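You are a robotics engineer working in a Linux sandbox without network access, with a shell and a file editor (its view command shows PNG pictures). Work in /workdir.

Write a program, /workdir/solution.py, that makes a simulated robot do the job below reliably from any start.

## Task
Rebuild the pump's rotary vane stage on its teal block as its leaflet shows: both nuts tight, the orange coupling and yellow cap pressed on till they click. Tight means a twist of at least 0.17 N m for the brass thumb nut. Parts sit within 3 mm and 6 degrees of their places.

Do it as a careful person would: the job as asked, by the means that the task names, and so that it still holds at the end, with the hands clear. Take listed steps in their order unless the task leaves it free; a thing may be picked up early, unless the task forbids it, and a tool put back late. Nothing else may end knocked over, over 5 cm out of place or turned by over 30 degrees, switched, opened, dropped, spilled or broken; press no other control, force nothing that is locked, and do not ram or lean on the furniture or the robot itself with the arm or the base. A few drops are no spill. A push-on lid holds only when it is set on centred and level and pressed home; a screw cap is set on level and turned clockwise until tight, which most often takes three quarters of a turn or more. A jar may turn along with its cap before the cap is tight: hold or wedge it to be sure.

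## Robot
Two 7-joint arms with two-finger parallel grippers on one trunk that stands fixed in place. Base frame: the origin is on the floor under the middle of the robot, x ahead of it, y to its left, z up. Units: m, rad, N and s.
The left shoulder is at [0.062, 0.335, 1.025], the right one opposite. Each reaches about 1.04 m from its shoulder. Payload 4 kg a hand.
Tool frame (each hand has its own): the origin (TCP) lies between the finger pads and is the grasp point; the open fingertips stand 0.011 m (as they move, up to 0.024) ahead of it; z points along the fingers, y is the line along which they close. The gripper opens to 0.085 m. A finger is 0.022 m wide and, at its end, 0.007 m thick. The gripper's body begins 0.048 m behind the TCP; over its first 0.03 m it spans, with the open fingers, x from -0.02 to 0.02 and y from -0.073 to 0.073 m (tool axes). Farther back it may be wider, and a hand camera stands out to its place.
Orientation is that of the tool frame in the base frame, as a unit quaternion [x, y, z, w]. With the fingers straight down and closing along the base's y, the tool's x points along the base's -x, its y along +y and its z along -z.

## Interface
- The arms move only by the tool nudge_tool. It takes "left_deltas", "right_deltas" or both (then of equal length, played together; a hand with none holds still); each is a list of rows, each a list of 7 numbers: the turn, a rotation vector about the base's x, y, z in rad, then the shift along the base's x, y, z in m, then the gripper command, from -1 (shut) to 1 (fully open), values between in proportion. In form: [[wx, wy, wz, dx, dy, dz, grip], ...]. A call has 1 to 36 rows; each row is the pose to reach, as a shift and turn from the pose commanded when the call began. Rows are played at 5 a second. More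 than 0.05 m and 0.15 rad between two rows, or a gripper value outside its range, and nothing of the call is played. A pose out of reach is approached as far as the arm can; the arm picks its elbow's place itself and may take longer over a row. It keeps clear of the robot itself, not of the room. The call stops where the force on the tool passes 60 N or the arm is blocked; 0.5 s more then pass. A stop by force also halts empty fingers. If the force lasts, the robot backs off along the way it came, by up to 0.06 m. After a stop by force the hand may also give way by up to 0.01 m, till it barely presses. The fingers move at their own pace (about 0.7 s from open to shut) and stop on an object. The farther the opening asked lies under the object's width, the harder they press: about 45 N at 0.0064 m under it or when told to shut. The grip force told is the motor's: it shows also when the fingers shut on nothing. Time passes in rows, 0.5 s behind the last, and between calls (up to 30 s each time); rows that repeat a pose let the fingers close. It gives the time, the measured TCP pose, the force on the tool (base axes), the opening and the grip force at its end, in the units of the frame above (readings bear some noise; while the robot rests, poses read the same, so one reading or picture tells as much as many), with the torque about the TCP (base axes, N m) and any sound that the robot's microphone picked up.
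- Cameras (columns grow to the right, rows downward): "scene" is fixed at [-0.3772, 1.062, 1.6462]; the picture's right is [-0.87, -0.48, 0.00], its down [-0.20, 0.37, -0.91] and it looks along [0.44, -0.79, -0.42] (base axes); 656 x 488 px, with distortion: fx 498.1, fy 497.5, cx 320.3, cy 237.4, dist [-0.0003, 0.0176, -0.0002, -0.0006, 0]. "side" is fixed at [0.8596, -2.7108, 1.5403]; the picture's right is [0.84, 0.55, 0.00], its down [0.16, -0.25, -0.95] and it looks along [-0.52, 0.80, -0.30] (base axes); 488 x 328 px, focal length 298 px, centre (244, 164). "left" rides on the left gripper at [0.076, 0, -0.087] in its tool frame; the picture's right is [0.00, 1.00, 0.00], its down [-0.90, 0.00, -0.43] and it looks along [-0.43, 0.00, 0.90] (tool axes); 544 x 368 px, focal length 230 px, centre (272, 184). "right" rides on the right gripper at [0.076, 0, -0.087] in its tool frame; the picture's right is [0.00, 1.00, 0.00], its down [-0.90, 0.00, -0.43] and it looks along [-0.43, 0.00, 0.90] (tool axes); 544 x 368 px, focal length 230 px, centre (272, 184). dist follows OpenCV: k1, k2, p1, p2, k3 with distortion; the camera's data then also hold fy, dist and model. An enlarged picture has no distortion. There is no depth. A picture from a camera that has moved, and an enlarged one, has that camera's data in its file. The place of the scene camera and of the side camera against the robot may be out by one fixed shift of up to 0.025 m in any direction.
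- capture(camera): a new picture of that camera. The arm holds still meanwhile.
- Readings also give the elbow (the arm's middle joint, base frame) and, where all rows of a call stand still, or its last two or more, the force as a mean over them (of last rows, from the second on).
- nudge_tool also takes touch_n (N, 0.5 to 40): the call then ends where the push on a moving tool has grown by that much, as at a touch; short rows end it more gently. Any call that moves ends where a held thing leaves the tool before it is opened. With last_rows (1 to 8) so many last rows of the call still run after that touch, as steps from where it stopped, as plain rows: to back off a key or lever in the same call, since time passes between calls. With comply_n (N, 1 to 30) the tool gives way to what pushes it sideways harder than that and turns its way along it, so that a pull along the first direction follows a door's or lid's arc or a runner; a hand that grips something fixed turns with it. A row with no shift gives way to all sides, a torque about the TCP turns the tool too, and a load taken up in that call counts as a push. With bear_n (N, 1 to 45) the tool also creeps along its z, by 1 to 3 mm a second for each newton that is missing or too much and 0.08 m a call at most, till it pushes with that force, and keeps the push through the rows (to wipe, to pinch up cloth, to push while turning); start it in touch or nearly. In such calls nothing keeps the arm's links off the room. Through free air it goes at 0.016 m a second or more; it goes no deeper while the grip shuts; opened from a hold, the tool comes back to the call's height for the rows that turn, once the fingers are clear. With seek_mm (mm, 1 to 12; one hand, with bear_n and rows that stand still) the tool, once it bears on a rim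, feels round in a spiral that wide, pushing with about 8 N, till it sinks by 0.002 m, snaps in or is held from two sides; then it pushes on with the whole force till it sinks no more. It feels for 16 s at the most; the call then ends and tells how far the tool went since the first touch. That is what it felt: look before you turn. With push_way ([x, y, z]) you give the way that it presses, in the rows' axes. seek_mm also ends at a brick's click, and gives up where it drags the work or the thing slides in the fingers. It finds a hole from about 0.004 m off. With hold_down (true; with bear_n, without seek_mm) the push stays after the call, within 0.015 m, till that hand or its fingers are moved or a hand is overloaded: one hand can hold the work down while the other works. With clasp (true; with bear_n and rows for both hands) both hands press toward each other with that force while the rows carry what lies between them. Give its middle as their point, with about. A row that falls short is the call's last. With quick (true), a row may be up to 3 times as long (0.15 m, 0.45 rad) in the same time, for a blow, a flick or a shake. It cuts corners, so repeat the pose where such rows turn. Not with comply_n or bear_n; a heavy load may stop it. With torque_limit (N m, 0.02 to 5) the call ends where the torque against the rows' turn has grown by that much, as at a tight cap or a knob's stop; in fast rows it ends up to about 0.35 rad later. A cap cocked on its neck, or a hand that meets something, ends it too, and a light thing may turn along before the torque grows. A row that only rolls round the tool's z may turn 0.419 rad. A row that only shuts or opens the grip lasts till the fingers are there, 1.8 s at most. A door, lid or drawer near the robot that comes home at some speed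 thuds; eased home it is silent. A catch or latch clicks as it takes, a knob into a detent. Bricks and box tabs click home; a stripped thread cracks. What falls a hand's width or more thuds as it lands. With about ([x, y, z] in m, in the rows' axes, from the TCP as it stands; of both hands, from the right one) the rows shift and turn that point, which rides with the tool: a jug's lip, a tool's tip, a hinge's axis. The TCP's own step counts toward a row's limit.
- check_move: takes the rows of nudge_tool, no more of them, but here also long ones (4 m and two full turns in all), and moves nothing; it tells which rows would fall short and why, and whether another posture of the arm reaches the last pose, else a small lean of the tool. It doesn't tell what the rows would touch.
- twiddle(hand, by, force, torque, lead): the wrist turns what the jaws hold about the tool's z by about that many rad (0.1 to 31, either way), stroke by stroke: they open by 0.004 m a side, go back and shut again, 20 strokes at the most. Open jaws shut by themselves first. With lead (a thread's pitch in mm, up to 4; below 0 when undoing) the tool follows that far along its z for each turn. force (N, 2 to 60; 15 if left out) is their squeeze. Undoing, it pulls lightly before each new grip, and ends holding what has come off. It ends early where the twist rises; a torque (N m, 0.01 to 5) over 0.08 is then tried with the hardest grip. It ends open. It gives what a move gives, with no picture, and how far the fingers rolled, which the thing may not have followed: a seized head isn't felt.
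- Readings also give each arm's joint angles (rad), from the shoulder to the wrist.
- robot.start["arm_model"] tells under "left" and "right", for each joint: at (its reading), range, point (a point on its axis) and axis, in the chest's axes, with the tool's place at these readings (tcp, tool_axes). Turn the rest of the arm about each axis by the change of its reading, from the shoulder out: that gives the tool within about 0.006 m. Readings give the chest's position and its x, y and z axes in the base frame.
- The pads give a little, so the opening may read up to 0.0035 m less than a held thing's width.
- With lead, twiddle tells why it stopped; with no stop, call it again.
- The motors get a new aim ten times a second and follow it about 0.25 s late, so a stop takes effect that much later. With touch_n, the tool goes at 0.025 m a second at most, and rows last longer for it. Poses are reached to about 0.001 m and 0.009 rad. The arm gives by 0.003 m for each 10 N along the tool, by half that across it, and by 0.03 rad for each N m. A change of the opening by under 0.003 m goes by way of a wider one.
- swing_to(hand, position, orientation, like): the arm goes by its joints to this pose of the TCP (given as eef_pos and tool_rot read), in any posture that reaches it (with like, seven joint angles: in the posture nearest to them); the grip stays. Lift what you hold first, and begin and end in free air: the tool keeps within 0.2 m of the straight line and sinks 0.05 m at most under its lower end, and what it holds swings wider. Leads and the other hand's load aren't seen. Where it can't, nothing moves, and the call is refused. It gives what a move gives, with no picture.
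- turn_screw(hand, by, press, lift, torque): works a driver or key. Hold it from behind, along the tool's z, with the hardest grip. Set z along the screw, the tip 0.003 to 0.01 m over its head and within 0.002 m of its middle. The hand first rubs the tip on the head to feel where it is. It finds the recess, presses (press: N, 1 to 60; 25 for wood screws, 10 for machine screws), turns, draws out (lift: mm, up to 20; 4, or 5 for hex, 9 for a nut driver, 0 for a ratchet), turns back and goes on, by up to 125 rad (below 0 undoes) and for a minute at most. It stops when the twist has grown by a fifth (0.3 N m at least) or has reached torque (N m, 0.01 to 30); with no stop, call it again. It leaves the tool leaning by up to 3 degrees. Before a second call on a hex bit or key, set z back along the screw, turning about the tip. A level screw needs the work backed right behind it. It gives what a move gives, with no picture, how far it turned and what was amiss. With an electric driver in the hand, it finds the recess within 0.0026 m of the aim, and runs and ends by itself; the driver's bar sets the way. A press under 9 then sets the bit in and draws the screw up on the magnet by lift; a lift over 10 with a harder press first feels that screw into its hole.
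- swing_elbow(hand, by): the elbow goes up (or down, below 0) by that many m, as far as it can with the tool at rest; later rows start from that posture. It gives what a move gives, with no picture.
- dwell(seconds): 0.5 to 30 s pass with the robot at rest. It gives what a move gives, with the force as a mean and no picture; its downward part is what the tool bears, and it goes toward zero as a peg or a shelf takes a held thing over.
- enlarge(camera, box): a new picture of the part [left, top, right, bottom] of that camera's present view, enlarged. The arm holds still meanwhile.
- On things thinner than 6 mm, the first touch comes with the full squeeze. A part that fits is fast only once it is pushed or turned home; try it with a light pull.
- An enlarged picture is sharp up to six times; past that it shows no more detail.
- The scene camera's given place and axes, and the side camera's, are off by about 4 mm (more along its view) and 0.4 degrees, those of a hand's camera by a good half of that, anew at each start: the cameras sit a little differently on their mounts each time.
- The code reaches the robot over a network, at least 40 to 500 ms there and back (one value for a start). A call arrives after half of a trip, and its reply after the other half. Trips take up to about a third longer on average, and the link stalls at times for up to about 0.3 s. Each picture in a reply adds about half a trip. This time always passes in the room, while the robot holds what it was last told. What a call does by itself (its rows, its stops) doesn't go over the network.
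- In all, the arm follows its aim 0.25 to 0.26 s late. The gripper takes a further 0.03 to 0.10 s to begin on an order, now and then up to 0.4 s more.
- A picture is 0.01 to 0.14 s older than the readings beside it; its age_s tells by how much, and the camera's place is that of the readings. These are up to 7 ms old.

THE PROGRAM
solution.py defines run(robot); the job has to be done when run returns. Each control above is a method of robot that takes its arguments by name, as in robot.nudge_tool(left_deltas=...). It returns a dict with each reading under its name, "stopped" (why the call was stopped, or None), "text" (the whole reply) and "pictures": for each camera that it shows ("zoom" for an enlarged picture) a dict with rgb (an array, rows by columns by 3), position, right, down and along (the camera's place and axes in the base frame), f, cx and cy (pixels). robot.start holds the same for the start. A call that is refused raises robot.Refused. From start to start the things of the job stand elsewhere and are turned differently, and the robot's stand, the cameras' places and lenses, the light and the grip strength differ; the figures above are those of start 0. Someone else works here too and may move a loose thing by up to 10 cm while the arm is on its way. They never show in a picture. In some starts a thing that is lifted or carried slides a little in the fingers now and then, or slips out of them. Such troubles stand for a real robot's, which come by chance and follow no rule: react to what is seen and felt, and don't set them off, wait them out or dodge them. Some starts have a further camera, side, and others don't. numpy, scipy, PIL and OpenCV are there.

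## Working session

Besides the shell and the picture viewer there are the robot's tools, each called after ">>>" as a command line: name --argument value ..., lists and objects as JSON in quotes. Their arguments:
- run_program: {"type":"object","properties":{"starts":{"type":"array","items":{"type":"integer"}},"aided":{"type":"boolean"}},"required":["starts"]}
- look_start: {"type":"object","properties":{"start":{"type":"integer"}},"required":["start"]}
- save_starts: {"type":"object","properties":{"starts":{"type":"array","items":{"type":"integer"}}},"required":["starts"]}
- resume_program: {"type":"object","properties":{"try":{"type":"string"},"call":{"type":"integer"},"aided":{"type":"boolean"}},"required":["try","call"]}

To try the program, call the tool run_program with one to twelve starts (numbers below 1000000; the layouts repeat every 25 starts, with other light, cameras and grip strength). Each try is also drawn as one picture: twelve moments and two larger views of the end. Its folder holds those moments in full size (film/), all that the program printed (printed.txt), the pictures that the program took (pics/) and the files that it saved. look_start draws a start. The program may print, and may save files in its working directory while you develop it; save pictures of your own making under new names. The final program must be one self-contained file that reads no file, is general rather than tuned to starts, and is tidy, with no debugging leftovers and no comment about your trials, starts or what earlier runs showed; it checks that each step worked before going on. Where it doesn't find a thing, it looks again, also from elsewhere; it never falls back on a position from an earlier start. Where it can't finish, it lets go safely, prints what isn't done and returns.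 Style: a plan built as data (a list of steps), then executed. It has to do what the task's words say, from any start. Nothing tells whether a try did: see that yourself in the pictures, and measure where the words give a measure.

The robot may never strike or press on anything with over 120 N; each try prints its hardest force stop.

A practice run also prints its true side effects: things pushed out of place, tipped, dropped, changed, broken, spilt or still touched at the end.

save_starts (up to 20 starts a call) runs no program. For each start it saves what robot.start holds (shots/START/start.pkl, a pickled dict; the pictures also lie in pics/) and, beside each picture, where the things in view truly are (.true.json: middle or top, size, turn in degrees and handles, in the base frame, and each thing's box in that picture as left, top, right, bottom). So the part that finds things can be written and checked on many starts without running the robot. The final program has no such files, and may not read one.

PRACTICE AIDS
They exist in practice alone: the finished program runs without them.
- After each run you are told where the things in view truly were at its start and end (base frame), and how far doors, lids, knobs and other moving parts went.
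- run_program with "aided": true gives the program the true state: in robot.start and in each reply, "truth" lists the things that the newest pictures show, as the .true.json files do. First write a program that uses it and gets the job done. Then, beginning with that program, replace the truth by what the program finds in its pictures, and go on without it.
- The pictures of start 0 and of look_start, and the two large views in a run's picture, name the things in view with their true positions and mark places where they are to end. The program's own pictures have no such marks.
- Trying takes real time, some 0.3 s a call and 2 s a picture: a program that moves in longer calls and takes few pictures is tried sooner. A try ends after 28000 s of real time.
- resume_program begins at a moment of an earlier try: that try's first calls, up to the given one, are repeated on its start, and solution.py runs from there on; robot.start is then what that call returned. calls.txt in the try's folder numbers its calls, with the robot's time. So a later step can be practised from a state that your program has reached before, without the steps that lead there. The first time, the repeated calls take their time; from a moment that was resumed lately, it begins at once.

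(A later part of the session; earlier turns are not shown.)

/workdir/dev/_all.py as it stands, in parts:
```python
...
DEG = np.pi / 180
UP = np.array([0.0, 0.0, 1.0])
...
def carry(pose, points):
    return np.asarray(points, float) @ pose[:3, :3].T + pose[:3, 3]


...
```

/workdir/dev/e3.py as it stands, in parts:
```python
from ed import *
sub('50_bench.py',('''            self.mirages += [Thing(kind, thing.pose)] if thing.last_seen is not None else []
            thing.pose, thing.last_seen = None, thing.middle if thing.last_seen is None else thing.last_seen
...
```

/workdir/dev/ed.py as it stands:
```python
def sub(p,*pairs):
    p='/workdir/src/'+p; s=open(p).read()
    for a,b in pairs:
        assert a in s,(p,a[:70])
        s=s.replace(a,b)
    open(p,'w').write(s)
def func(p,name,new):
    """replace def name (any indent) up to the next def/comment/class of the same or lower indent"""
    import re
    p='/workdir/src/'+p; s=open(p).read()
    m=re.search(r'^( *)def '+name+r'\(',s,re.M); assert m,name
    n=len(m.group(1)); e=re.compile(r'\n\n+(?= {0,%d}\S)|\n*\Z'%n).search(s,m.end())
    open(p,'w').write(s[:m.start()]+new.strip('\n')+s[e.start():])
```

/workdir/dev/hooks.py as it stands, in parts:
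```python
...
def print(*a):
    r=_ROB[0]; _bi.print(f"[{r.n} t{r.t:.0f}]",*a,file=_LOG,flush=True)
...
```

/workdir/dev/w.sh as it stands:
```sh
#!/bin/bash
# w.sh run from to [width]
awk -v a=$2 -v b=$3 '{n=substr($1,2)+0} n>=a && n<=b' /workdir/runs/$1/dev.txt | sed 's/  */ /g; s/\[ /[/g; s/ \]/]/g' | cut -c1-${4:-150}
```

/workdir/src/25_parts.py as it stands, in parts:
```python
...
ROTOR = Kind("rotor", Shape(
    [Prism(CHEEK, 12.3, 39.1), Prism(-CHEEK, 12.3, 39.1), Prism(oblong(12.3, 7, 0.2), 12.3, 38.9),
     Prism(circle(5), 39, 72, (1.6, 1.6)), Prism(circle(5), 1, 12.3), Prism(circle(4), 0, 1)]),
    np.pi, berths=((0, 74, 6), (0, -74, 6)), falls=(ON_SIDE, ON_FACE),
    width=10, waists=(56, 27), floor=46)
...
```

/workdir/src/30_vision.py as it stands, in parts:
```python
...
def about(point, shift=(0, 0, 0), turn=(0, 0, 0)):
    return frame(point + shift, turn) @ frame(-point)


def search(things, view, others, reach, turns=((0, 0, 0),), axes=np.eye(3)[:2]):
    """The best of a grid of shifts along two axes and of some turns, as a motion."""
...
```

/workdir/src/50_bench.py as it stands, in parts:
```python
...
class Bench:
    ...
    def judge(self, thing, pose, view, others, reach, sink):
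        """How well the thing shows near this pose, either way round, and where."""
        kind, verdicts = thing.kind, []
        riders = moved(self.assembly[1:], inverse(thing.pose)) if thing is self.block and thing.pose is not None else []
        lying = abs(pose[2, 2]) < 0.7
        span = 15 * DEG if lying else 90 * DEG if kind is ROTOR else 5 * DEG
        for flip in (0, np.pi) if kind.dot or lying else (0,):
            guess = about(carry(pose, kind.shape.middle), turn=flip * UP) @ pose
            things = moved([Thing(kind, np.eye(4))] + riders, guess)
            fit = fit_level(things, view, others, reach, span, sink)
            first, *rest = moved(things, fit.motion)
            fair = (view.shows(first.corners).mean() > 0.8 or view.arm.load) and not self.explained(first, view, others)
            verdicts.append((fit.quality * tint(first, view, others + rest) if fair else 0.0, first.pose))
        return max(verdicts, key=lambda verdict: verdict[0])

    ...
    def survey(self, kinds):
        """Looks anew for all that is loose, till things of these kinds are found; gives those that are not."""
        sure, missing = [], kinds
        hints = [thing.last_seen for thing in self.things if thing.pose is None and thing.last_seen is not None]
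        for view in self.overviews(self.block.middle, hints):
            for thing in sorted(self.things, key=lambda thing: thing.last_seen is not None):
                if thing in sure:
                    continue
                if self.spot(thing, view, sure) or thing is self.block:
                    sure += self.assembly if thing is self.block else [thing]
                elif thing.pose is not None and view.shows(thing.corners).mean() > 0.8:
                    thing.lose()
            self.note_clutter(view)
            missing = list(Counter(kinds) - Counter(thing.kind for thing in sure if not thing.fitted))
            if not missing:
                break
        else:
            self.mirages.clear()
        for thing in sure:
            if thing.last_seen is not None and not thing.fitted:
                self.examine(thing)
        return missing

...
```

View /workdir/dev/m.png

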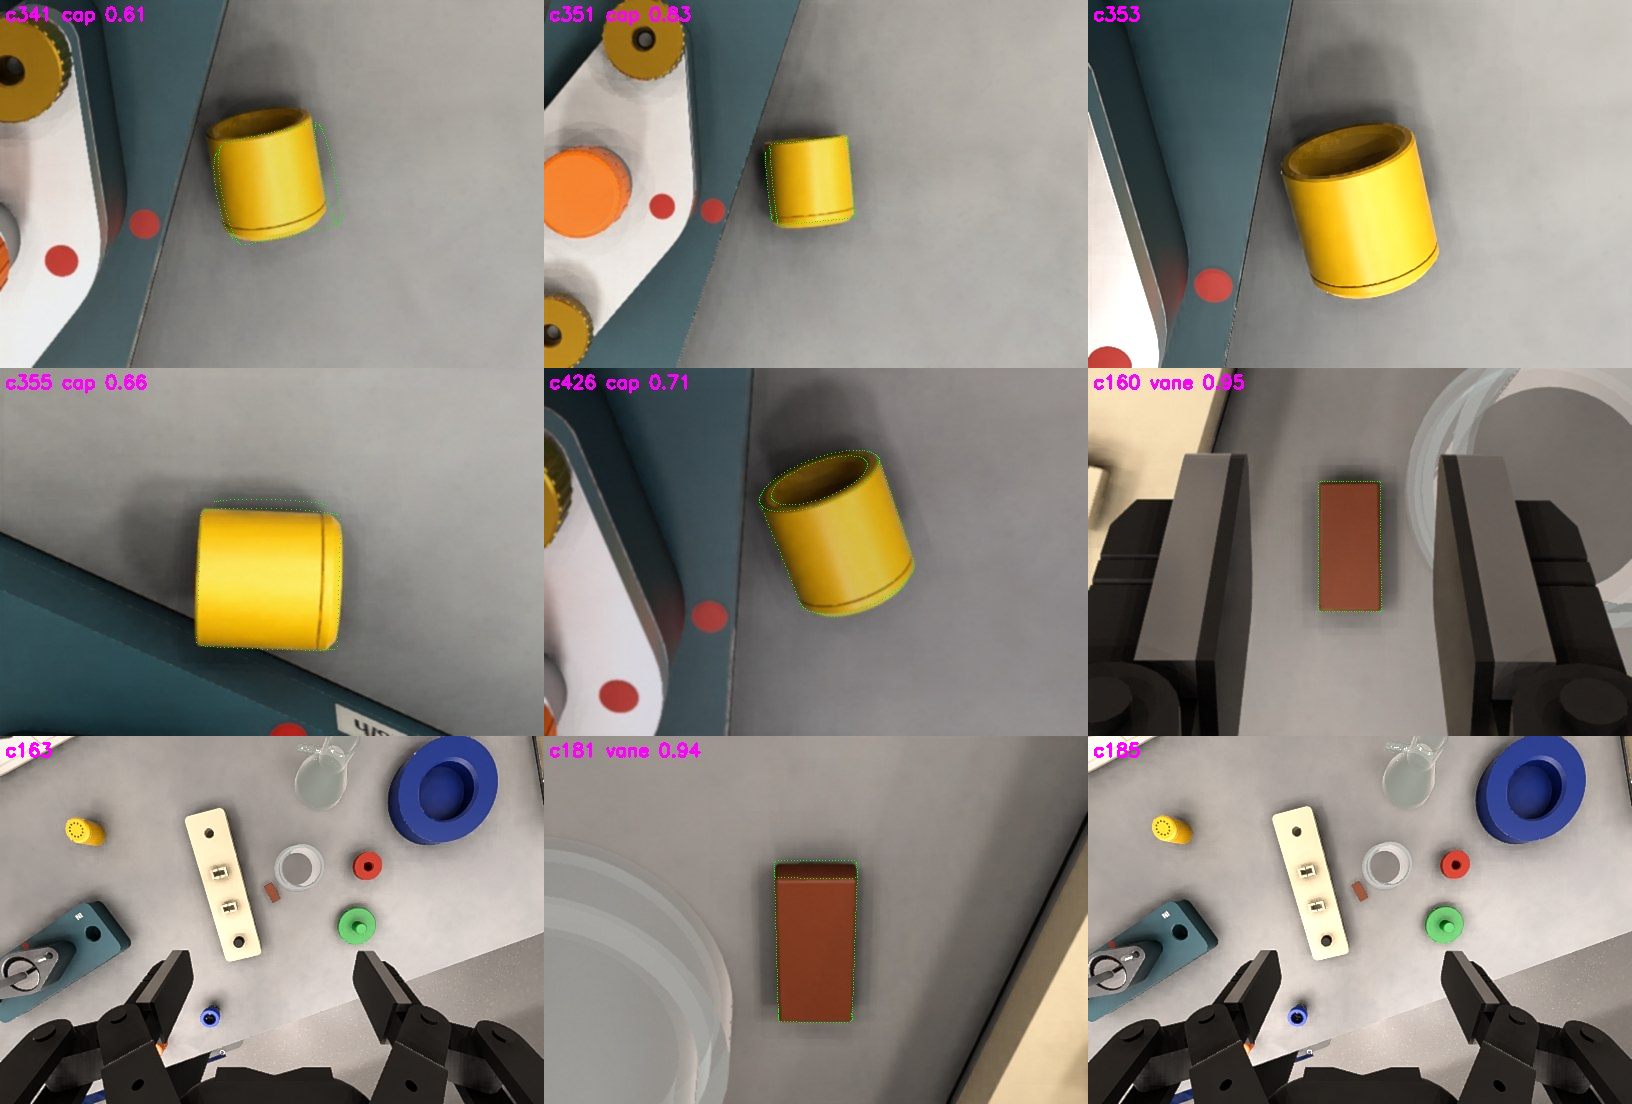

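```bash
cd /workdir/dev && python - <<'E'
from ed import *
sub('50_bench.py',('''        span = 15 * DEG if lying else 90 * DEG if kind is ROTOR else 5 * DEG
        for flip in (0, np.pi) if kind.dot or lying else (0,):
            guess = about(carry(pose, kind.shape.middle), turn=flip * UP) @ pose
''','''        span = 25 * DEG if lying else 90 * DEG if kind is ROTOR else 5 * DEG
        for turn in range(0, 360, 90 if lying else 180 if kind.dot else 360):
            guess = about(carry(pose, kind.shape.middle), turn=turn * DEG * UP) @ pose
'''),('near this pose, either way round, and where','near this pose, whichever way round, and where'),
('''                if thing in sure:
                    continue
''','''                if thing in sure or (thing.kind.berths and self.stand.pose is None and thing.last_seen is None):
                    continue
'''))
E
./w.sh 024_start39 128 150 | grep -v "judge\|fit block"; ./w.sh 016_start13 124 150 | grep "INSPECT\|CHOOSE\|sit right\|Done"; ./w.sh 024_start24 250 275 170| grep -v "  fit"
```

```text
[131 t171] feel 5 True [1.25 -1.48 0.56] [-1. -0.2 -0.7]
[136 t178] INSPECT vane None q=0.46
[139 t183] INSPECT vane [-1.05 -0.06 0.9] yaw 3.3 tilt 0.0 q=0.88
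[143 t191] INSPECT vane None q=0.54
[143 t191] CHOOSE vane None 0.1s
[143 t191] the vane is on its place, but does not sit right
[146 t195] INSPECT vane [-1.62 -0.16 0.55] yaw 0.4 tilt 0.1 q=0.64
[146 t195] Done: second vane into its slot
[146 t195] CHOOSE cover ('right', 'twist 53 lean 0') 0.2s
[148 t200] fit cover [0.11 0.13 0.] [0. 0. -0.03] q=0.96 z=739.8
[150 t202] fit cover [0.08 0.28 0.] [0. 0. 0.07] q=0.95 z=739.8
[133 t168] INSPECT vane [-0.84 -0.03 -0.16] yaw 3.0 tilt 0.1 q=0.66
[136 t172] INSPECT vane [-1.54 -0.23 0.96] yaw -3.4 tilt 0.1 q=0.68
[136 t172] CHOOSE vane None 0.2s
[136 t172] the vane is on its place, but does not sit right
[139 t175] INSPECT vane [-0.91 -0.03 -0.15] yaw 3.2 tilt 0.0 q=0.67
[144 t187] INSPECT vane [-1.71 -0.06 -0.68] yaw 3.1 tilt 0.3 q=0.93
[144 t187] CHOOSE vane None 0.2s
[144 t187] the vane is on its place, but does not sit right
[149 t199] INSPECT vane [1.69 0.08 2.03] yaw 0.7 tilt 0.1 q=0.71
[149 t199] Done: second vane into its slot
[149 t199] CHOOSE cover ('right', 'twist 47 lean 16') 0.1s
[250 t743] HOLD True [-0.43 -0.08 0.92] [-0.06 -0.57 -0.] q=0.81 0.0254
[252 t747] feel 5 False [-0.92 -0.18 5.48] [-0.3 -1.1 -2.2]
[253 t749] feel 7 False [-0.72 0.32 5.28] [-1. -1. -0.9]
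[254 t749] HOLD True [-0.11 -0. 0.04] [-0.08 -0.22 -0.] q=0.82 0.0254
[255 t760] CALL nudge_tool 10 ['the right tool went since the first touch: [-0.0006, -0.0018, -0.0017]', 'stopped in row 2 (right hand): it sank and bears again, or is he
[255 t760] the coupling stopped 2 mm short
[256 t762] feel 12 True [0. 0.6 0.38] [-0.4 0.6 -1.2]
[257 t762] HOLD True [-0.15 0.01 0.03] [-0.1 -0.32 -0.] q=0.84 0.0254
[258 t762] fit block [-0.16 0.21 0.] [0. 0. -0.07] q=0.85 z=739.4
[260 t766] fit block [0.09 -0.19 0.] [0. 0. 0.02] q=0.86 z=739.4
[263 t770] HOLD True [-0.04 0.02 0.02] [-0.09 -0.09 -0.] q=0.86 0.0254
[265 t774] feel 5 False [-0.27 -0.51 5.28] [-0.3 -0.5 -1.8]
[266 t775] feel 7 False [-0.07 -0.31 5.28] [-0.7 0.3 -0.8]
[267 t775] HOLD True [-0.01 0. 0.01] [-0.06 -0.03 -0.] q=0.84 0.0254
[268 t788] CALL nudge_tool 10 ['the right tool went since the first touch: [-0.0009, -0.0016, -0.0018]', 'stopped in row 2 (right hand): it sank and bears again, or is he
[269 t790] CALL nudge_tool 13 ['heard: snap'] [487.08 97.55 840.29] [-3. -1.5 12.4]
[272 t794] fit block [0.11 -0.15 0.] [0. 0. 0.02] q=0.85 z=739.4
[273 t794] INSPECT coupling [0.33 -0.48 0.23] yaw 0.0 tilt 0.6 q=0.87
[273 t794] Done: coupling pressed on the shaft
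[273 t794] CHOOSE strainer ('right', 'twist 35 lean 0') 0.4s
[275 t798] fit strainer [-0.11 0.57 0.] [0. 0. 0.] q=0.89 z=740.1
```

```bash
cd /workdir/dev && cat > t11.py <<'E'
import re,sys,glob
# insertion profile per step
want=sys.argv[2:]
for d in sorted(glob.glob(f'/workdir/runs/{sys.argv[1]}_*')):
    cur=[]; out=[]
    for l in open(d+'/dev.txt'):
        if 'TAKEN' in l: cur=[]
        m=re.search(r'feel ([579]) (\w+) \[(.*?)\]',l)
        if m: cur.append(f"f{m[1]}{m[2][0]}{float(m[3].split()[2]):.1f}")
        m=re.search(r'CALL nudge_tool (\d*)',l)
        if m: cur.append(f"B{m[1]}"+('*' if 'snap' in l else ''))
        if 'Done:' in l and any(w in l for w in want): out.append(' '.join(cur))
    print(d.split('start')[1],' | '.join(out))
E
python t11.py 024 "coupling" "cap p" ; python t11.py 024 "stator over" "rotor into" "vane" "cover" ; python t11.py 024 nut strainer "poppet into"
```

```text
23 f5F5.3 f7T5.3 B10* | f5T1.4 B13*
24 f5F5.5 f7F5.3 B10 f5F5.3 f7F5.3 B10 B13* | f5F2.1 B13*
28 f5F5.1 f7F5.1 B10* | f5F1.1 B13*
38 f5F4.7 f7F4.6 B10* | f5T0.5 B13*
39 f5F5.7 f7F5.2 f9T5.0 B10* | f5T1.1 B13*
40 f5F5.1 f7T5.3 B10* | f5T1.3 B13*
41 f5F6.8 f7F6.1 f9F5.6 f9F5.6 B10* | f5F12.8 f7F12.8 B10*
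42 f5F6.3 f7F6.1 B10* | f5T0.0 B13*
43 f5F5.3 f7F5.3 B10* | f5T1.1 B13*
44 f5F5.1 f7F5.0 B10* | f5T0.6 B13*
45 f5F5.9 f7F5.8 B10* | f5T1.2 B13*
46 f5F4.5 f7T3.7 B10* | f5F9.3 f7T0.6 B13*
23 f5F14.4 f7T0.9 | f5T1.4 | f5T-0.7 | f5T0.1 | f5F8.0 f7T1.1
24 f5T1.0 | f5T1.6 | f5F13.2 f7F13.2 B10 | f5T0.8 | f5T1.9
28 f5T1.5 | f5T1.2 | f5T-1.1 | f5T0.1 | f5T1.0
38 f5T0.7 | f5F1.6 | f5T-0.8 | f5T-0.1 | f5T0.9
39 f5T1.1 | f5T0.6 | f5T1.1 | f5T0.6 | f5T1.3
40 f5T0.6 | f5T0.9 | f5T-0.1 | f5T-0.5 | f5T0.6
41 f5T1.2 | f5F1.2 | f5T-0.7 | f5T0.0 | f5T1.8
42 f5T0.9 | f5T1.2 | f5T-0.4 | f5T-0.9 | f5T0.8
43 f5T0.3 | f5T1.3 | f5T0.0 | f5T0.2 | f5T0.8
44 f5F1.2 | f5T0.6 | f5T0.2 | f5T-0.2 | f5T0.9
45 f5F44.1 f7F35.1 f9T0.1 | f5F2.6 f7T2.5 | f5T-0.7 | f5T-0.1 | f5T1.4
46 f5T0.4 | f5T0.2 | f5T0.3 | f5T-0.6 | f5F0.8
23 f5F1.0 | f5F0.9 | f5T1.2 | f5F8.9 f7F8.8 B10
24 f5F2.1 | f5T1.8 | f5T2.2 | f5F9.4 f7F9.3 B10
28 f5T1.1 | f5T0.9 | f5T1.2 | f5T0.3
38 f5T0.9 |  | f5T0.4 | f5T-0.9
39 f5F0.9 | f5F1.1 | f5T1.1 | f5F7.1 f7T1.0
40  |  | f5T0.7 | f5T-0.2
41 f5F0.9 |  | f5F2.3 f7T2.3 | f5F7.5 f7F7.8 B10
42 f5T-0.0 |  | f5T0.4 | f5F7.5 f7F7.5 B10
43 f5T0.8 | f5T0.8 | f5T0.3 | f5T0.2
44  |  | f5T1.0 | f5T0.1
45 f5T1.1 | f5T1.3 | f5T1.0 | f5F5.5 f7T2.2
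46  | f5T0.3 | f5T0.1 | f5F7.1 f7F7.1 B10
```

```bash
cd /workdir; ls; wc -l src/*.py; cat src/70_plan.py
```

```text
dev
dev.txt
old
pics
runs
shots
snaps.pkl
solution.py
src
start0
   79 src/10_frames.py
  125 src/20_shape.py
  174 src/25_parts.py
  326 src/30_vision.py
  245 src/40_arm.py
  333 src/50_bench.py
  510 src/60_fitter.py
   46 src/70_plan.py
 1838 total

# ---------------------------------------------------------------------------- the plan

@dataclass
class Step:
    words: str
    kind: Kind
    base: Kind              # the thing against which its seat is given
    seat: tuple             # mm
    entry: float            # mm above the seat at which the part first meets its guide
    short: float = 0.0      # mm above the seat at which the setting-on ends
    slides_home: bool = False   # once in its guide, it goes home by its own weight
    fasten: Callable = None


PLAN = [
    Step("stator over the studs", STATOR, BLOCK, (0, 0, 24), entry=45),
    Step("rotor into the stator", ROTOR, BLOCK, (0, SHAFT, 12), entry=41),
    Step("first vane into its slot", VANE, ROTOR, (14.3, 0, 12), entry=28, short=16, slides_home=True),
    Step("second vane into its slot", VANE, ROTOR, (-14.3, 0, 12), entry=28, short=16, slides_home=True),
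    Step("cover on, red dot to red dot", COVER, BLOCK, (0, 0, 52), entry=32),
    Step("first nut on and tight", NUT, BLOCK, (STUD, 0, 60), entry=9, short=6, fasten=Fitter.screw_tight),
    Step("second nut on and tight", NUT, BLOCK, (-STUD, 0, 60), entry=9, short=6, fasten=Fitter.screw_tight),
    Step("coupling pressed on the shaft", COUPLING, BLOCK, (0, SHAFT, 73), entry=11, short=1,
         fasten=Fitter.press_till_click),
    Step("strainer into IN", STRAINER, BLOCK, (-PORT, 0, 8), entry=16, slides_home=True),
    Step("poppet into OUT", POPPET, BLOCK, (PORT, 0, 26), entry=11, short=1, slides_home=True),
    Step("cap pressed on over the poppet", CAP, BLOCK, (PORT, 0, 24), entry=24, short=1,
         fasten=Fitter.press_till_click),
]


def run(robot):
    fitter, remaining = Fitter(robot, PLAN), list(PLAN)
    try:
        fitter.prepare()
        while remaining:
            fitter.perform(remaining[0])
            print(f"Done: {remaining.pop(0).words}")
    except Exception as trouble:
        print(f"Gave up: {trouble!r}")
        print("Not done: " + "; ".join(step.words for step in remaining))
        fitter.let_go()
    for arm in fitter.bench.arms:
        with suppress(Trouble):
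            fitter.bench.park(arm)
```

```bash
cd /workdir; cat src/60_fitter.py
```

```text
# ---------------------------------------------------------------------------- handling things

TRIES = 9
PITCH = 1.0                                         # mm, of the studs
LEAST_TORQUE, MOST_TORQUE = 0.19, 0.25              # N m, for the thumb nuts
TORQUE_PER_SQUEEZE = 0.0092                         # N m per N: what the pads pass on to a nut without slipping
LEANS = np.array([0, 8, -8, 16, -16, 24, -24, 32, -32, 40]) * DEG
SPARE_TO_TAKE, SPARE_TO_LEAVE = 0.014, 0.008        # how much wider than the thing the fingers open
# How far (mm) the fingertips reach past the point that they pinch and stand beside it, the firmest first.
BITES = ((9, 0), (6, 0), (3, 0), (3, 5), (3, -5), (1.5, 7), (1.5, -7), (0.5, 9.5), (0.5, -9.5))


@dataclass
class Grasp:
    tool: np.ndarray        # the tool's pose in the thing's frame
    width: float
    cost: float
    spare: float = SPARE_TO_TAKE

    @property
    def opening(self):
        return self.width + self.spare


def proper_grasps(thing):
    """Ways to hold a thing from above such that the fingers stay clear of where it is to sit."""
    kind = thing.kind
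    for turn, lean, side, higher in product(np.arange(0, 360, 180 if kind.sided else 15) * DEG, LEANS,
                                            (-1, 1) if kind.aside else (0,), (0, 1.5)):
        tool = pointing(turn, lean)
        off = side * kind.aside if kind.aside else 8 * np.sin(lean)
        rise = (5 if kind.aside else 11) * abs(np.sin(lean)) + higher
        tip = carry(yawed(turn, (0, kind.hub, kind.floor)), (off, 0, rise)) * MM
        tool[:3, 3] = tip - fingertip(kind.width * MM) * tool[:3, 2]
        cant = abs((thing.pose @ tool)[2, 1])
        if cant < 0.7 and from_above([thing.pose], tool):
            yield Grasp(tool, kind.width * MM, abs(lean) * (2 if lean > 0 else 3) + 2 * cant + 0.6 * higher)


def pinches(thing):
    """Points at which a fallen thing can be pinched, each with the line along which to close."""
    kind, axes = thing.kind, thing.pose[:3, :3].T
    for height in kind.waists:
        point = carry(thing.pose, height * MM * UP)
        if kind.sided or kind is COVER:
            yield from ((point, axis) for axis in axes[:2] if abs(axis[2]) < 0.7)
        elif abs(axes[2, 2]) < 0.95:
            yield point, unit(np.cross(UP, axes[2]))
        else:
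            yield from ((point, pose[:3, 1]) for pose in alike(thing.pose, 30 * DEG)[:6])
    if abs(axes[2, 2]) < 0.6:
        above = thing.corners[:, 2].max() - thing.middle[2]
        for rise in {max(0, above - depth) for depth in (0.013, 0.003)}:
            yield thing.middle + rise * unit(UP - axes[2, 2] * axes[2]), axes[2]


def flanks(points, margin):
    """The least and the most y of the points that the pads would meet; z is 0 at the fingertips."""
    between = points[(abs(points[:, 0]) < PAD / 2 + margin) & (points[:, 2] < margin), 1]
    return np.array([between.min(initial=1.0), between.max(initial=-1.0)])


def makeshift_grasps(thing):
    """Ways to hold a fallen thing, so that it can be turned upright or at least brought into the open."""
    cloud = carry(thing.pose, np.vstack([piece.cloud(1.5 * MM) for piece in thing.kind.shape.pieces]))
    leans = np.array([0, 20, -20, 35, -30, -38, 45, 52, 60]) * DEG
    for (point, line), sign, lean, (rank, (past, beside)) in product(pinches(thing), (1, -1), leans, enumerate(BITES)):
        across = unit(np.cross(UP, sign * line))
        tips = frame(point)
        tips[:3, :3] = np.column_stack([across, sign * line, np.cross(across, sign * line)])
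        tips = tips @ frame(turn=(0, lean, 0)) @ frame((beside * MM, 0, past * MM))
        points = carry(inverse(tips), cloud)
        surely, perhaps = flanks(points, -0.4 * MM), flanks(points, 1.2 * MM)
        width = surely[1] - surely[0]
        if 0 < width < WIDEST - SPARE_TO_TAKE and abs(perhaps - surely).max() < MM:
            tool = tips @ frame((0, surely.mean(), -fingertip(width)))
            yield Grasp(inverse(thing.pose) @ tool, width, 0.35 * rank + lean ** 2)


def from_above(poses, tool):
    """Tells whether the fingers point downward when the thing that they hold so is in these poses."""
    return bool(poses) and (poses[0] @ tool)[2, 2] < -0.45


def backed(tool, distance):
    """The tool's pose, taken as steeply upward as the pads can go past what lies between them."""
    return frame(distance * unit(UP - tool[2, 1] * tool[:3, 1])) @ tool


def edge_on(arm):
    """A vane that is held by its faces shows the camera too little to be measured."""
    return arm.load.kind is VANE and arm.width < 8 * MM


def centred(kind, hold):
    """A vane lies flat between the pads, which is surer than what the picture tells of it."""
    if kind is VANE:
        middle, face = carry(hold, kind.shape.middle), hold[:3, abs(hold[1, :3]).argmax()]
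        return about(middle, (0, -middle[1], 0), np.cross(face, (0, np.sign(face[1]), 0))) @ hold
    return hold


def alike(pose, period):
    """All the poses in which a thing with this period looks as it does in this one."""
    return [pose @ yawed(turn) for turn in np.arange(0, 2 * np.pi - 0.01, period or 15 * DEG)]


class Fitter:
    """Carries out the steps of a plan."""

    def __init__(self, robot, plan):
        self.kinds = [step.kind for step in plan]
        self.bench = Bench(robot, self.kinds)
        self.misses = []        # the tool's poses in grasps that failed

    def prepare(self):
        bench = self.bench
        bench.find_block()
        with suppress(Trouble):
            bench.calibrate(bench.nearest_arms(bench.block.middle)[0])
        for kind in bench.survey([STAND] + self.kinds):
            print(f"Not seen so far: {kind.name}")

    # -- choosing how

    def best_goal(self, arm, hold, width, goals, short, gap, limit=np.inf):
        """Of these poses for a thing held so, the cost of the one that suits the arm best, and that one."""
        back = inverse(hold)
        if not from_above(goals, back):
            return limit, None
        tools = [raised(goal @ back, short + 2 * MM) for goal in goals]
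        strains = [arm.effort(tool) for tool in tools]
        best = limit, None
        for k in np.argsort(strains):
            if strains[k] >= best[0]:
                break
            room = gap(tools[k], width)
            room = min(room, gap(tools[k], width + SPARE_TO_LEAVE)) if room > MM else room
            if room > MM:
                cost = strains[k] + max(0, 1 - room / (3.5 * MM)) + self.bench.risk(tools[k], width)
                best = min(best, (cost, goals[k]), key=lambda pair: pair[0])
        return best

    def choose(self, thing, grasps, goals, short=0.0):
        """The arm and grasp that serve best to bring the thing to one of goals(arm), or None."""
        gap = self.bench.clearance(thing)
        wanted = {arm: goals(arm) for arm in self.bench.arms}
        options = [(grasp.cost + 0.15 * arm.parked + 0.1 * (not arm.calibrated) + arm.effort(thing.pose @ grasp.tool),
                    arm, grasp) for grasp in grasps for arm in wanted if from_above(wanted[arm], grasp.tool)]
        least, choice = np.inf, None
        for cost, arm, grasp in sorted(options, key=lambda option: option[0]):
            if cost >= least:
                break
            tool = thing.pose @ grasp.tool
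            room = gap(tool, grasp.opening) + MM
            room = min(room, gap(tool, grasp.width) + MM) if room > 1.5 * MM else room
            if room > 1.5 * MM:
                cost += max(0, 1 - room / (5 * MM)) + self.bench.risk(tool, grasp.opening)
                cost += sum(length((tool - miss)[:3, 3]) < 0.015 and length(turn_between(tool, miss)) < 0.5
                            for miss in self.misses)
                more, goal = self.best_goal(arm, inverse(grasp.tool), grasp.width, wanted[arm], short, gap, least - cost)
                if goal is not None:
                    least, choice = cost + more, (arm, grasp)
        return choice

    # -- taking and leaving

    def take(self, thing, arm, grasp):
        """Closes the fingers on the thing where it lies."""
        bench = self.bench
        if not arm.calibrated:
            bench.calibrate(arm)
        arm.opening, tool = grasp.opening, thing.pose @ grasp.tool
        hover = thing.corners[:, 2].max() - tool[2, 3] + 0.036
        self.misses.append(tool)
        try:
            bench.go_over(arm, backed(tool, hover))
        except Trouble as trouble:
            raise Gone(thing, f"cannot be reached: {trouble}") from trouble
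        for reach, span, height in ((0.009, 8 * DEG, hover), (0.003, 4 * DEG, hover - 0.008)):
            if not bench.refit(arm, [thing], reach, span):
                raise Gone(thing, "does not show where it was")
            tool = thing.pose @ grasp.tool
            if not bench.risk(tool, arm.opening):
                arm.shift(backed(tool, height))
            elif not arm.feel(backed(tool, height), 5, 0.005):
                raise Gone(thing, "cannot be reached: the hand touched something beside it")
        if not arm.feel(tool, 5, 0.005):
            if (arm.pose - tool)[2, 3] > 2.5 * MM:
                raise Gone(thing, "cannot be reached: the open fingers touched something")
            arm.shift(raised(arm.aim, MM), free=False)
        arm.grip(0)
        found = arm.width
        if not -3.5 * MM < found - grasp.width < 2 * MM:
            arm.grip(max(grasp.opening, found + SPARE_TO_LEAVE))
            raise Gone(thing, f"is not between the fingers, which shut to {found / MM:.0f} mm")
        self.misses.pop()
        view = arm.close_up([thing], 0.006)
        arm.load = thing
        if not edge_on(arm):
            bench.move([thing], fit_level([thing], view, bench.known(thing), 0.002, 3 * DEG).motion)
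        arm.hold = centred(thing.kind, inverse(view.tool) @ thing.pose)

    def check_hold(self, arm):
        """Measures how the load sits in the fingers; tells whether that is as it was.

        That it has slid down or swung round is believed only if the picture clearly says so; the
        fewer of its edges show, the clearer that has to be.
        """
        if edge_on(arm):
            return True
        thing, before = arm.load, arm.hold
        view, others = arm.close_up([thing], 0.01), self.bench.known(thing)
        axes, doubt = view.tool[:3, :3], 8 / max(len(view.edges([thing], others)[0]), 1)
        slack = np.array([0.4 * MM, 0.3 * MM, 0.3 * MM, 0.005, 0.01, 0.03 if thing.kind.period else 0])

        def rated(motion, handicap):
            fit = refine(moved([thing], motion), [view], others, np.eye(4), slack, axes, (5, 3, 2, 2))
            return Fit(fit.motion @ motion, fit.quality - handicap)

        fits = [rated(np.eye(4), 0)]
        if fits[0].quality < 0.95 - doubt:
            spun = search([thing], view, others, MM, spins(4 * DEG if thing.kind.period else 0, 0.5 * DEG))
            swung = search([thing], view, others, 0.008, np.outer(np.arange(-24, 25, 3) * DEG, axes[:, 1]), axes.T[::2])
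            fits += [rated(spun, 0.02 + doubt), rated(swung, 0.12 + 2 * doubt)]
            fits += [rated(frame(-slide * MM * UP), 0.04 + doubt) for slide in range(-5, 22, 2)]
        fit = max(fits, key=lambda fit: fit.quality)
        if fit.quality < 0.42 - doubt:
            raise Trouble(f"the {thing.kind.name} does not show in the fingers as it should")
        arm.hold = centred(thing.kind, inverse(view.tool) @ fit.motion @ thing.pose)
        corners = thing.kind.shape.corners
        return length(carry(arm.hold, corners) - carry(before, corners)).max() < 1.5 * MM

    def lift(self, arm, height):
        """Draws the load straight up, but does not pull on what is stuck."""
        goal = arm.drawn_in(raised(arm.aim, height))
        if not any(arm.feel(goal, 12, 0.005) for _ in range(3)):
            raise Trouble(f"the {arm.load.kind.name} does not come up")

    def lower(self, arm, goal, short):
        """Lowers the load toward goal, till it is short of it or sticks; gives the height that is left."""
        tool, left = goal @ inverse(arm.hold), np.inf
        for force in (5, 7, 9, 9, 9, 9):
            arrived = arm.feel(raised(tool, short - MM), force, 0.003)
            before, left = left, (arm.pose - tool)[2, 3] - short
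            if arrived or left < 1.2 * MM or before - left < 0.4 * MM:
                break
        if left > 2.2 * MM and self.check_hold(arm):
            arm.play([arm.aim] * 2, False, bear_n=10, seek_mm=3, push_way=[0, 0, -1])
            left = (arm.pose - tool)[2, 3] - short
        return left

    def release(self, arm, lengthwise=False):
        arm.load = None
        arm.grip(arm.width + SPARE_TO_LEAVE)
        arm.shift(arm.drawn_in(arm.aim @ frame(-0.045 * UP) if lengthwise else backed(arm.aim, 0.045)), 0.01)

    def on_table(self, thing, fall, arm):
        """Poses in which the thing may be put down; if it is to lie, so that the hand gets at it from its top."""
        poses = self.bench.free_places(thing, fall, arm)
        if fall in (UPRIGHT, ON_HEAD) or thing.kind in (STATOR, COVER):
            return poses
        return [pose for pose in poses if arm.strain(frame(pose[:3, 3]) @ pointing(bearing(-pose[:, 2]), 55 * DEG)) < 1]

    def set_down(self, arm):
        """Puts the load on the table, as near to upright as the hand allows."""
        bench, thing = self.bench, arm.load
        for fall in thing.kind.landings:
            _, goal = self.best_goal(arm, arm.hold, arm.width, self.on_table(thing, fall, arm), 2 * MM,
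                                     bench.clearance(thing))
            if goal is not None:
                break
        else:
            raise Trouble(f"there is no place to put the {thing.kind.name} down")
        bench.go_over(arm, goal @ inverse(arm.hold))
        for height in (0.015, -0.003):
            with suppress(Trouble):
                self.check_hold(arm)
            if not arm.feel(raised(goal @ inverse(arm.hold), height), 4, 0.004 if height > 0 else 0.002):
                break
        self.release(arm, fall != UPRIGHT)
        thing.pose = goal
        if fall != UPRIGHT:
            thing.last_seen = thing.middle
            bench.examine(thing)

    def let_go(self):
        """After trouble, puts down what a hand still holds."""
        for arm in self.bench.arms:
            try:
                if arm.load:
                    self.lift(arm, max(0.005, self.bench.table + HEADROOM - arm.load.corners[:, 2].min()))
                    self.set_down(arm)
            except Trouble as trouble:
                print(f"  {trouble}")
                with suppress(Trouble):
                    if arm.load:
                        arm.feel(raised(arm.aim, self.bench.table - arm.load.corners[:, 2].min()), 4, 0.005)
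                        arm.load.lose()
                        self.release(arm)

    # -- fastening

    def screw_tight(self, arm, place):
        """Runs the held nut down its stud till the twist is reached; tells whether it was."""
        if tilt_of(arm.pose @ FINGERS_DOWN) > 1.5 * DEG or length(arm.hold[:2, 3]) > 2 * MM:
            return False
        torque = min(MOST_TORQUE, TORQUE_PER_SQUEEZE * float(arm.reading("gripper_force")))
        height, arm.load = (arm.load.pose - place)[2, 3], None
        for _ in range(8):
            reply = arm.call("twiddle", hand=arm.side, by=25, force=20, torque=max(torque, LEAST_TORQUE), lead=PITCH)
            height -= reply["fingers rolled"] / (2 * np.pi) * PITCH * MM
            if reply["stopped"] and height > 3 * MM:
                print("  the nut binds before it is down; it is turned back")
                reply = arm.call("twiddle", hand=arm.side, by=-2 * np.pi, force=20, lead=-PITCH) | {"stopped": None}
                height += PITCH * MM
            arm.rebase()
            if reply["stopped"]:
                return "torque asked" in reply["stopped"]
            torque -= 0.012 * (height < 0)
            arm.grip(NUT.width * MM + SPARE_TO_LEAVE)
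            over = place[:3, 3] + (max(height, 0) + NUT.floor * MM + fingertip(NUT.width * MM)) * UP
            arm.shift(frame(over) @ pointing(heading_of(arm.aim)))
        return False

    def press_till_click(self, arm, place):
        """Presses the held part down, harder and harder, till it is heard to click; tells whether it was."""
        for force in (13, 17, 21):
            if not arm.clicks:
                arm.play([arm.aim] * 8, False, bear_n=force, push_way=[float(part) for part in -place[:3, 2]])
        return arm.clicks > 0

    # -- one step

    def place_of(self, step):
        base = next(thing for thing in self.bench.assembly if thing.kind is step.base)
        return base.pose @ seat(*step.seat)

    def ways_in(self, step):
        """Poses in which the part may be set on, and how far short of them it may be let go, the best first."""
        place, kind = self.place_of(step), step.kind
        yield alike(place, kind.period), step.short * MM
        if step.slides_home:
            yield alike(place, kind.period), (step.entry - 5) * MM
        if kind is ROTOR:
            yield alike(place, 0), 0.0

    def locate(self, kind):
        """A loose thing of this kind; those whose places are not known are looked for."""
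        bench = self.bench
        loose = bench.loose(kind)
        if any(thing.pose is None for thing in loose):
            for thing in loose:
                if thing.pose is None and thing.last_seen is None:
                    thing.last_seen = bench.block.middle
            bench.survey([kind] * len(loose))
        found = [thing for thing in loose if thing.pose is not None]
        if not found:
            raise Trouble(f"no {kind.name} shows from anywhere")
        return min(found, key=lambda thing: length(thing.middle - bench.block.middle))

    def next_move(self, step, thing):
        """How to take the part: the arm, the grasp, and whether it can go in like that or has to be put down."""
        kind, grasps = thing.kind, list(proper_grasps(thing))
        grasps += makeshift_grasps(thing) if tilt_of(thing.pose) > 20 * DEG else []
        grasps += [replace(grasp, cost=grasp.cost + 0.9, spare=SPARE_TO_LEAVE) for grasp in grasps]
        direct = [(lambda arm, goals=goals: goals, short, True) for goals, short in self.ways_in(step)]
        upright, *lying = [(partial(self.on_table, thing, fall), 0.0, False) for fall in kind.landings]
        stands_first = tilt_of(thing.pose) > 30 * DEG and kind not in (ROTOR, POPPET)
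        for goals, short, goes_in in ([upright] + direct if stands_first else direct + [upright]) + lying:
            choice = self.choose(thing, grasps, goals, short)
            if choice:
                return *choice, goes_in
        raise Gone(thing, "lies where no hand gets at it")

    def fetch(self, step):
        """Takes a part up in a way that lets it be fitted; gives the arm that holds it."""
        thing = self.locate(step.kind)
        for _ in range(5):
            arm, grasp, goes_in = self.next_move(step, thing)
            self.take(thing, arm, grasp)
            self.lift(arm, 0.022)
            if goes_in:
                return arm
            self.set_down(arm)
            thing = self.locate(step.kind) if thing.pose is None else thing
        raise Gone(thing, "cannot be taken in a way that lets it go in")

    def line_up(self, arm, step):
        """Brings the load just over its place; gives the pose it is to have there and how far short to stop."""
        bench, entry = self.bench, step.entry * MM
        for _ in range(5):
            for goals, short in self.ways_in(step):
                _, goal = self.best_goal(arm, arm.hold, arm.width, goals, short + MM, bench.clearance(arm.load))
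                if goal is not None:
                    break
            else:
                break
            turn = inverse(self.place_of(step)) @ goal
            if length((goal @ inverse(arm.hold) - arm.aim)[:2, 3]) > 0.01 or length(turn_between(arm.load.pose, goal)) > 0.6:
                bench.go_over(arm, raised(goal @ inverse(arm.hold), entry + 0.02))
            if not self.check_hold(arm) or not bench.check_block(arm):
                continue
            arm.shift(raised(self.place_of(step) @ turn @ inverse(arm.hold), entry + 0.016))
            if not bench.check_block(arm):
                continue
            goal = self.place_of(step) @ turn
            for height in (0.009, 0.004):
                arm.shift(raised(goal @ inverse(arm.hold), entry + height))
            if self.check_hold(arm):
                arm.shift(raised(goal @ inverse(arm.hold), entry + 0.002))
                return goal, short
        raise Trouble(f"the {step.kind.name} cannot be lined up with its place as it is held")

    def insert(self, arm, step):
        """Sets the load on its place; if it sticks on the way, it is drawn out and lined up anew."""
        for _ in range(3):
            goal, short = self.line_up(arm, step)
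            left = self.lower(arm, goal, short)
            if left < 2.2 * MM:
                return
            print(f"  the {step.kind.name} stopped {left / MM:.0f} mm short")
            self.lift(arm, max(0, step.entry * MM - short - left) + 0.012)
        raise Trouble(f"the {step.kind.name} does not go in")

    def sighting(self, arm, step, others):
        """The pose against its place in which the step's part shows there, or None if it does not."""
        kind, place = step.kind, self.place_of(step)
        ghosts = [Thing(kind, raised(place, height * MM)) for height in np.arange(0, step.entry + 2, 3)]
        view, merits = arm.close_up(ghosts, 0.005), []
        turns = spins(90 * DEG if kind is ROTOR else 0, 4 * DEG)
        slack = np.array([(3 if kind is VANE else 0.4) * MM, 0.4 * MM, 2 * MM, 0.01, 0.01, 0.5 if kind.period else 0])
        for ghost in ghosts:
            motion = search([ghost], view, others, MM, turns, place[:3, :2].T * slack[:2, None] / MM)
            fit = refine([ghost], [view], others, motion, slack, place[:3, :3], (4, 3, 2, 2))
            ghost.pose = fit.motion @ ghost.pose
            merits.append(fit.quality * tint(ghost, view, others))
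            if merits[-1] > 0.88:
                break
        return inverse(place) @ ghosts[np.argmax(merits)].pose if max(merits) >= FAIR_FIT else None

    def inspect(self, arm, step, thing):
        """Looks at the step's place, from up to three sides; tells whether the part sits right.

        The thing gets the pose in which it shows there, or none if it is not there at all.
        """
        bench, kind, offs = self.bench, step.kind, []
        arms = [arm] if arm else bench.nearest_arms(bench.block.middle)
        thing.pose = self.place_of(step)
        for looker in islice(chain([arm] if arm and kind is not VANE else [], bench.tour(thing, arms)), 3 if arm else 2):
            bench.check_block(looker)
            off = self.sighting(looker, step, bench.known(thing))
            if off is not None:
                turn = wrap(bearing(off[:, 0]), kind.period) if kind.period else 0.0
                if abs(off[2, 3]) < (5 if kind is VANE else 2.5) * MM and tilt_of(off) < 3 * DEG and abs(turn) < 3 * DEG:
                    thing.pose = self.place_of(step) @ yawed(turn, (*off[:2, 3], 0))
                    return True
                offs.append(off)
                if len(offs) == 2:
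                    break
        thing.pose = self.place_of(step) @ offs[-1] if offs else None
        return False

    def finish(self, arm, step, thing):
        """Goes over a part till it is seen to sit right and has been fastened; tells whether it is there at all."""
        kind, fastened = step.kind, not step.fasten
        for _ in range(4):
            if arm:
                fastened = not step.fasten or step.fasten(self, arm, self.place_of(step))
                thing.last_seen = thing.middle
                self.release(arm)
            if self.inspect(arm, step, thing) and fastened:
                thing.fitted = True
                return True
            if thing.pose is None:
                return False
            place = self.place_of(step)
            goal = min(alike(place, kind.period or DEG), key=lambda pose: np.linalg.norm(pose - thing.pose))
            grasps = [grasp for grasp in proper_grasps(thing) if kind is not NUT or grasp.cost < 0.1]
            choice = self.choose(thing, grasps, lambda arm: [goal], step.short * MM)
            if choice is None:
                break
            arm = choice[0]
            self.take(thing, *choice)
            if kind.period or (thing.pose - place)[2, 3] > (step.short + 2) * MM:
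                self.lower(arm, goal, step.short * MM)
        if arm and arm.load:
            self.release(arm)
        raise Trouble(f"the {kind.name} is on its place, but " + ("does not sit right" if fastened else "is not fastened"))

    def perform(self, step):
        bench = self.bench
        for arm in bench.arms:
            arm.clicks = 0
        for _ in range(TRIES):
            try:
                near = [thing for thing in bench.loose(step.kind) if thing.may_be_at(self.place_of(step))]
                if near and self.finish(None, step, near[0]):
                    return
                arm = self.fetch(step)
                self.insert(arm, step)
                if self.finish(arm, step, arm.load):
                    return
                print(f"  the {step.kind.name} does not show on its place")
            except Trouble as trouble:
                print(f"  {trouble}")
                self.let_go()
        raise Trouble(f"{TRIES} tries did not do it")
```

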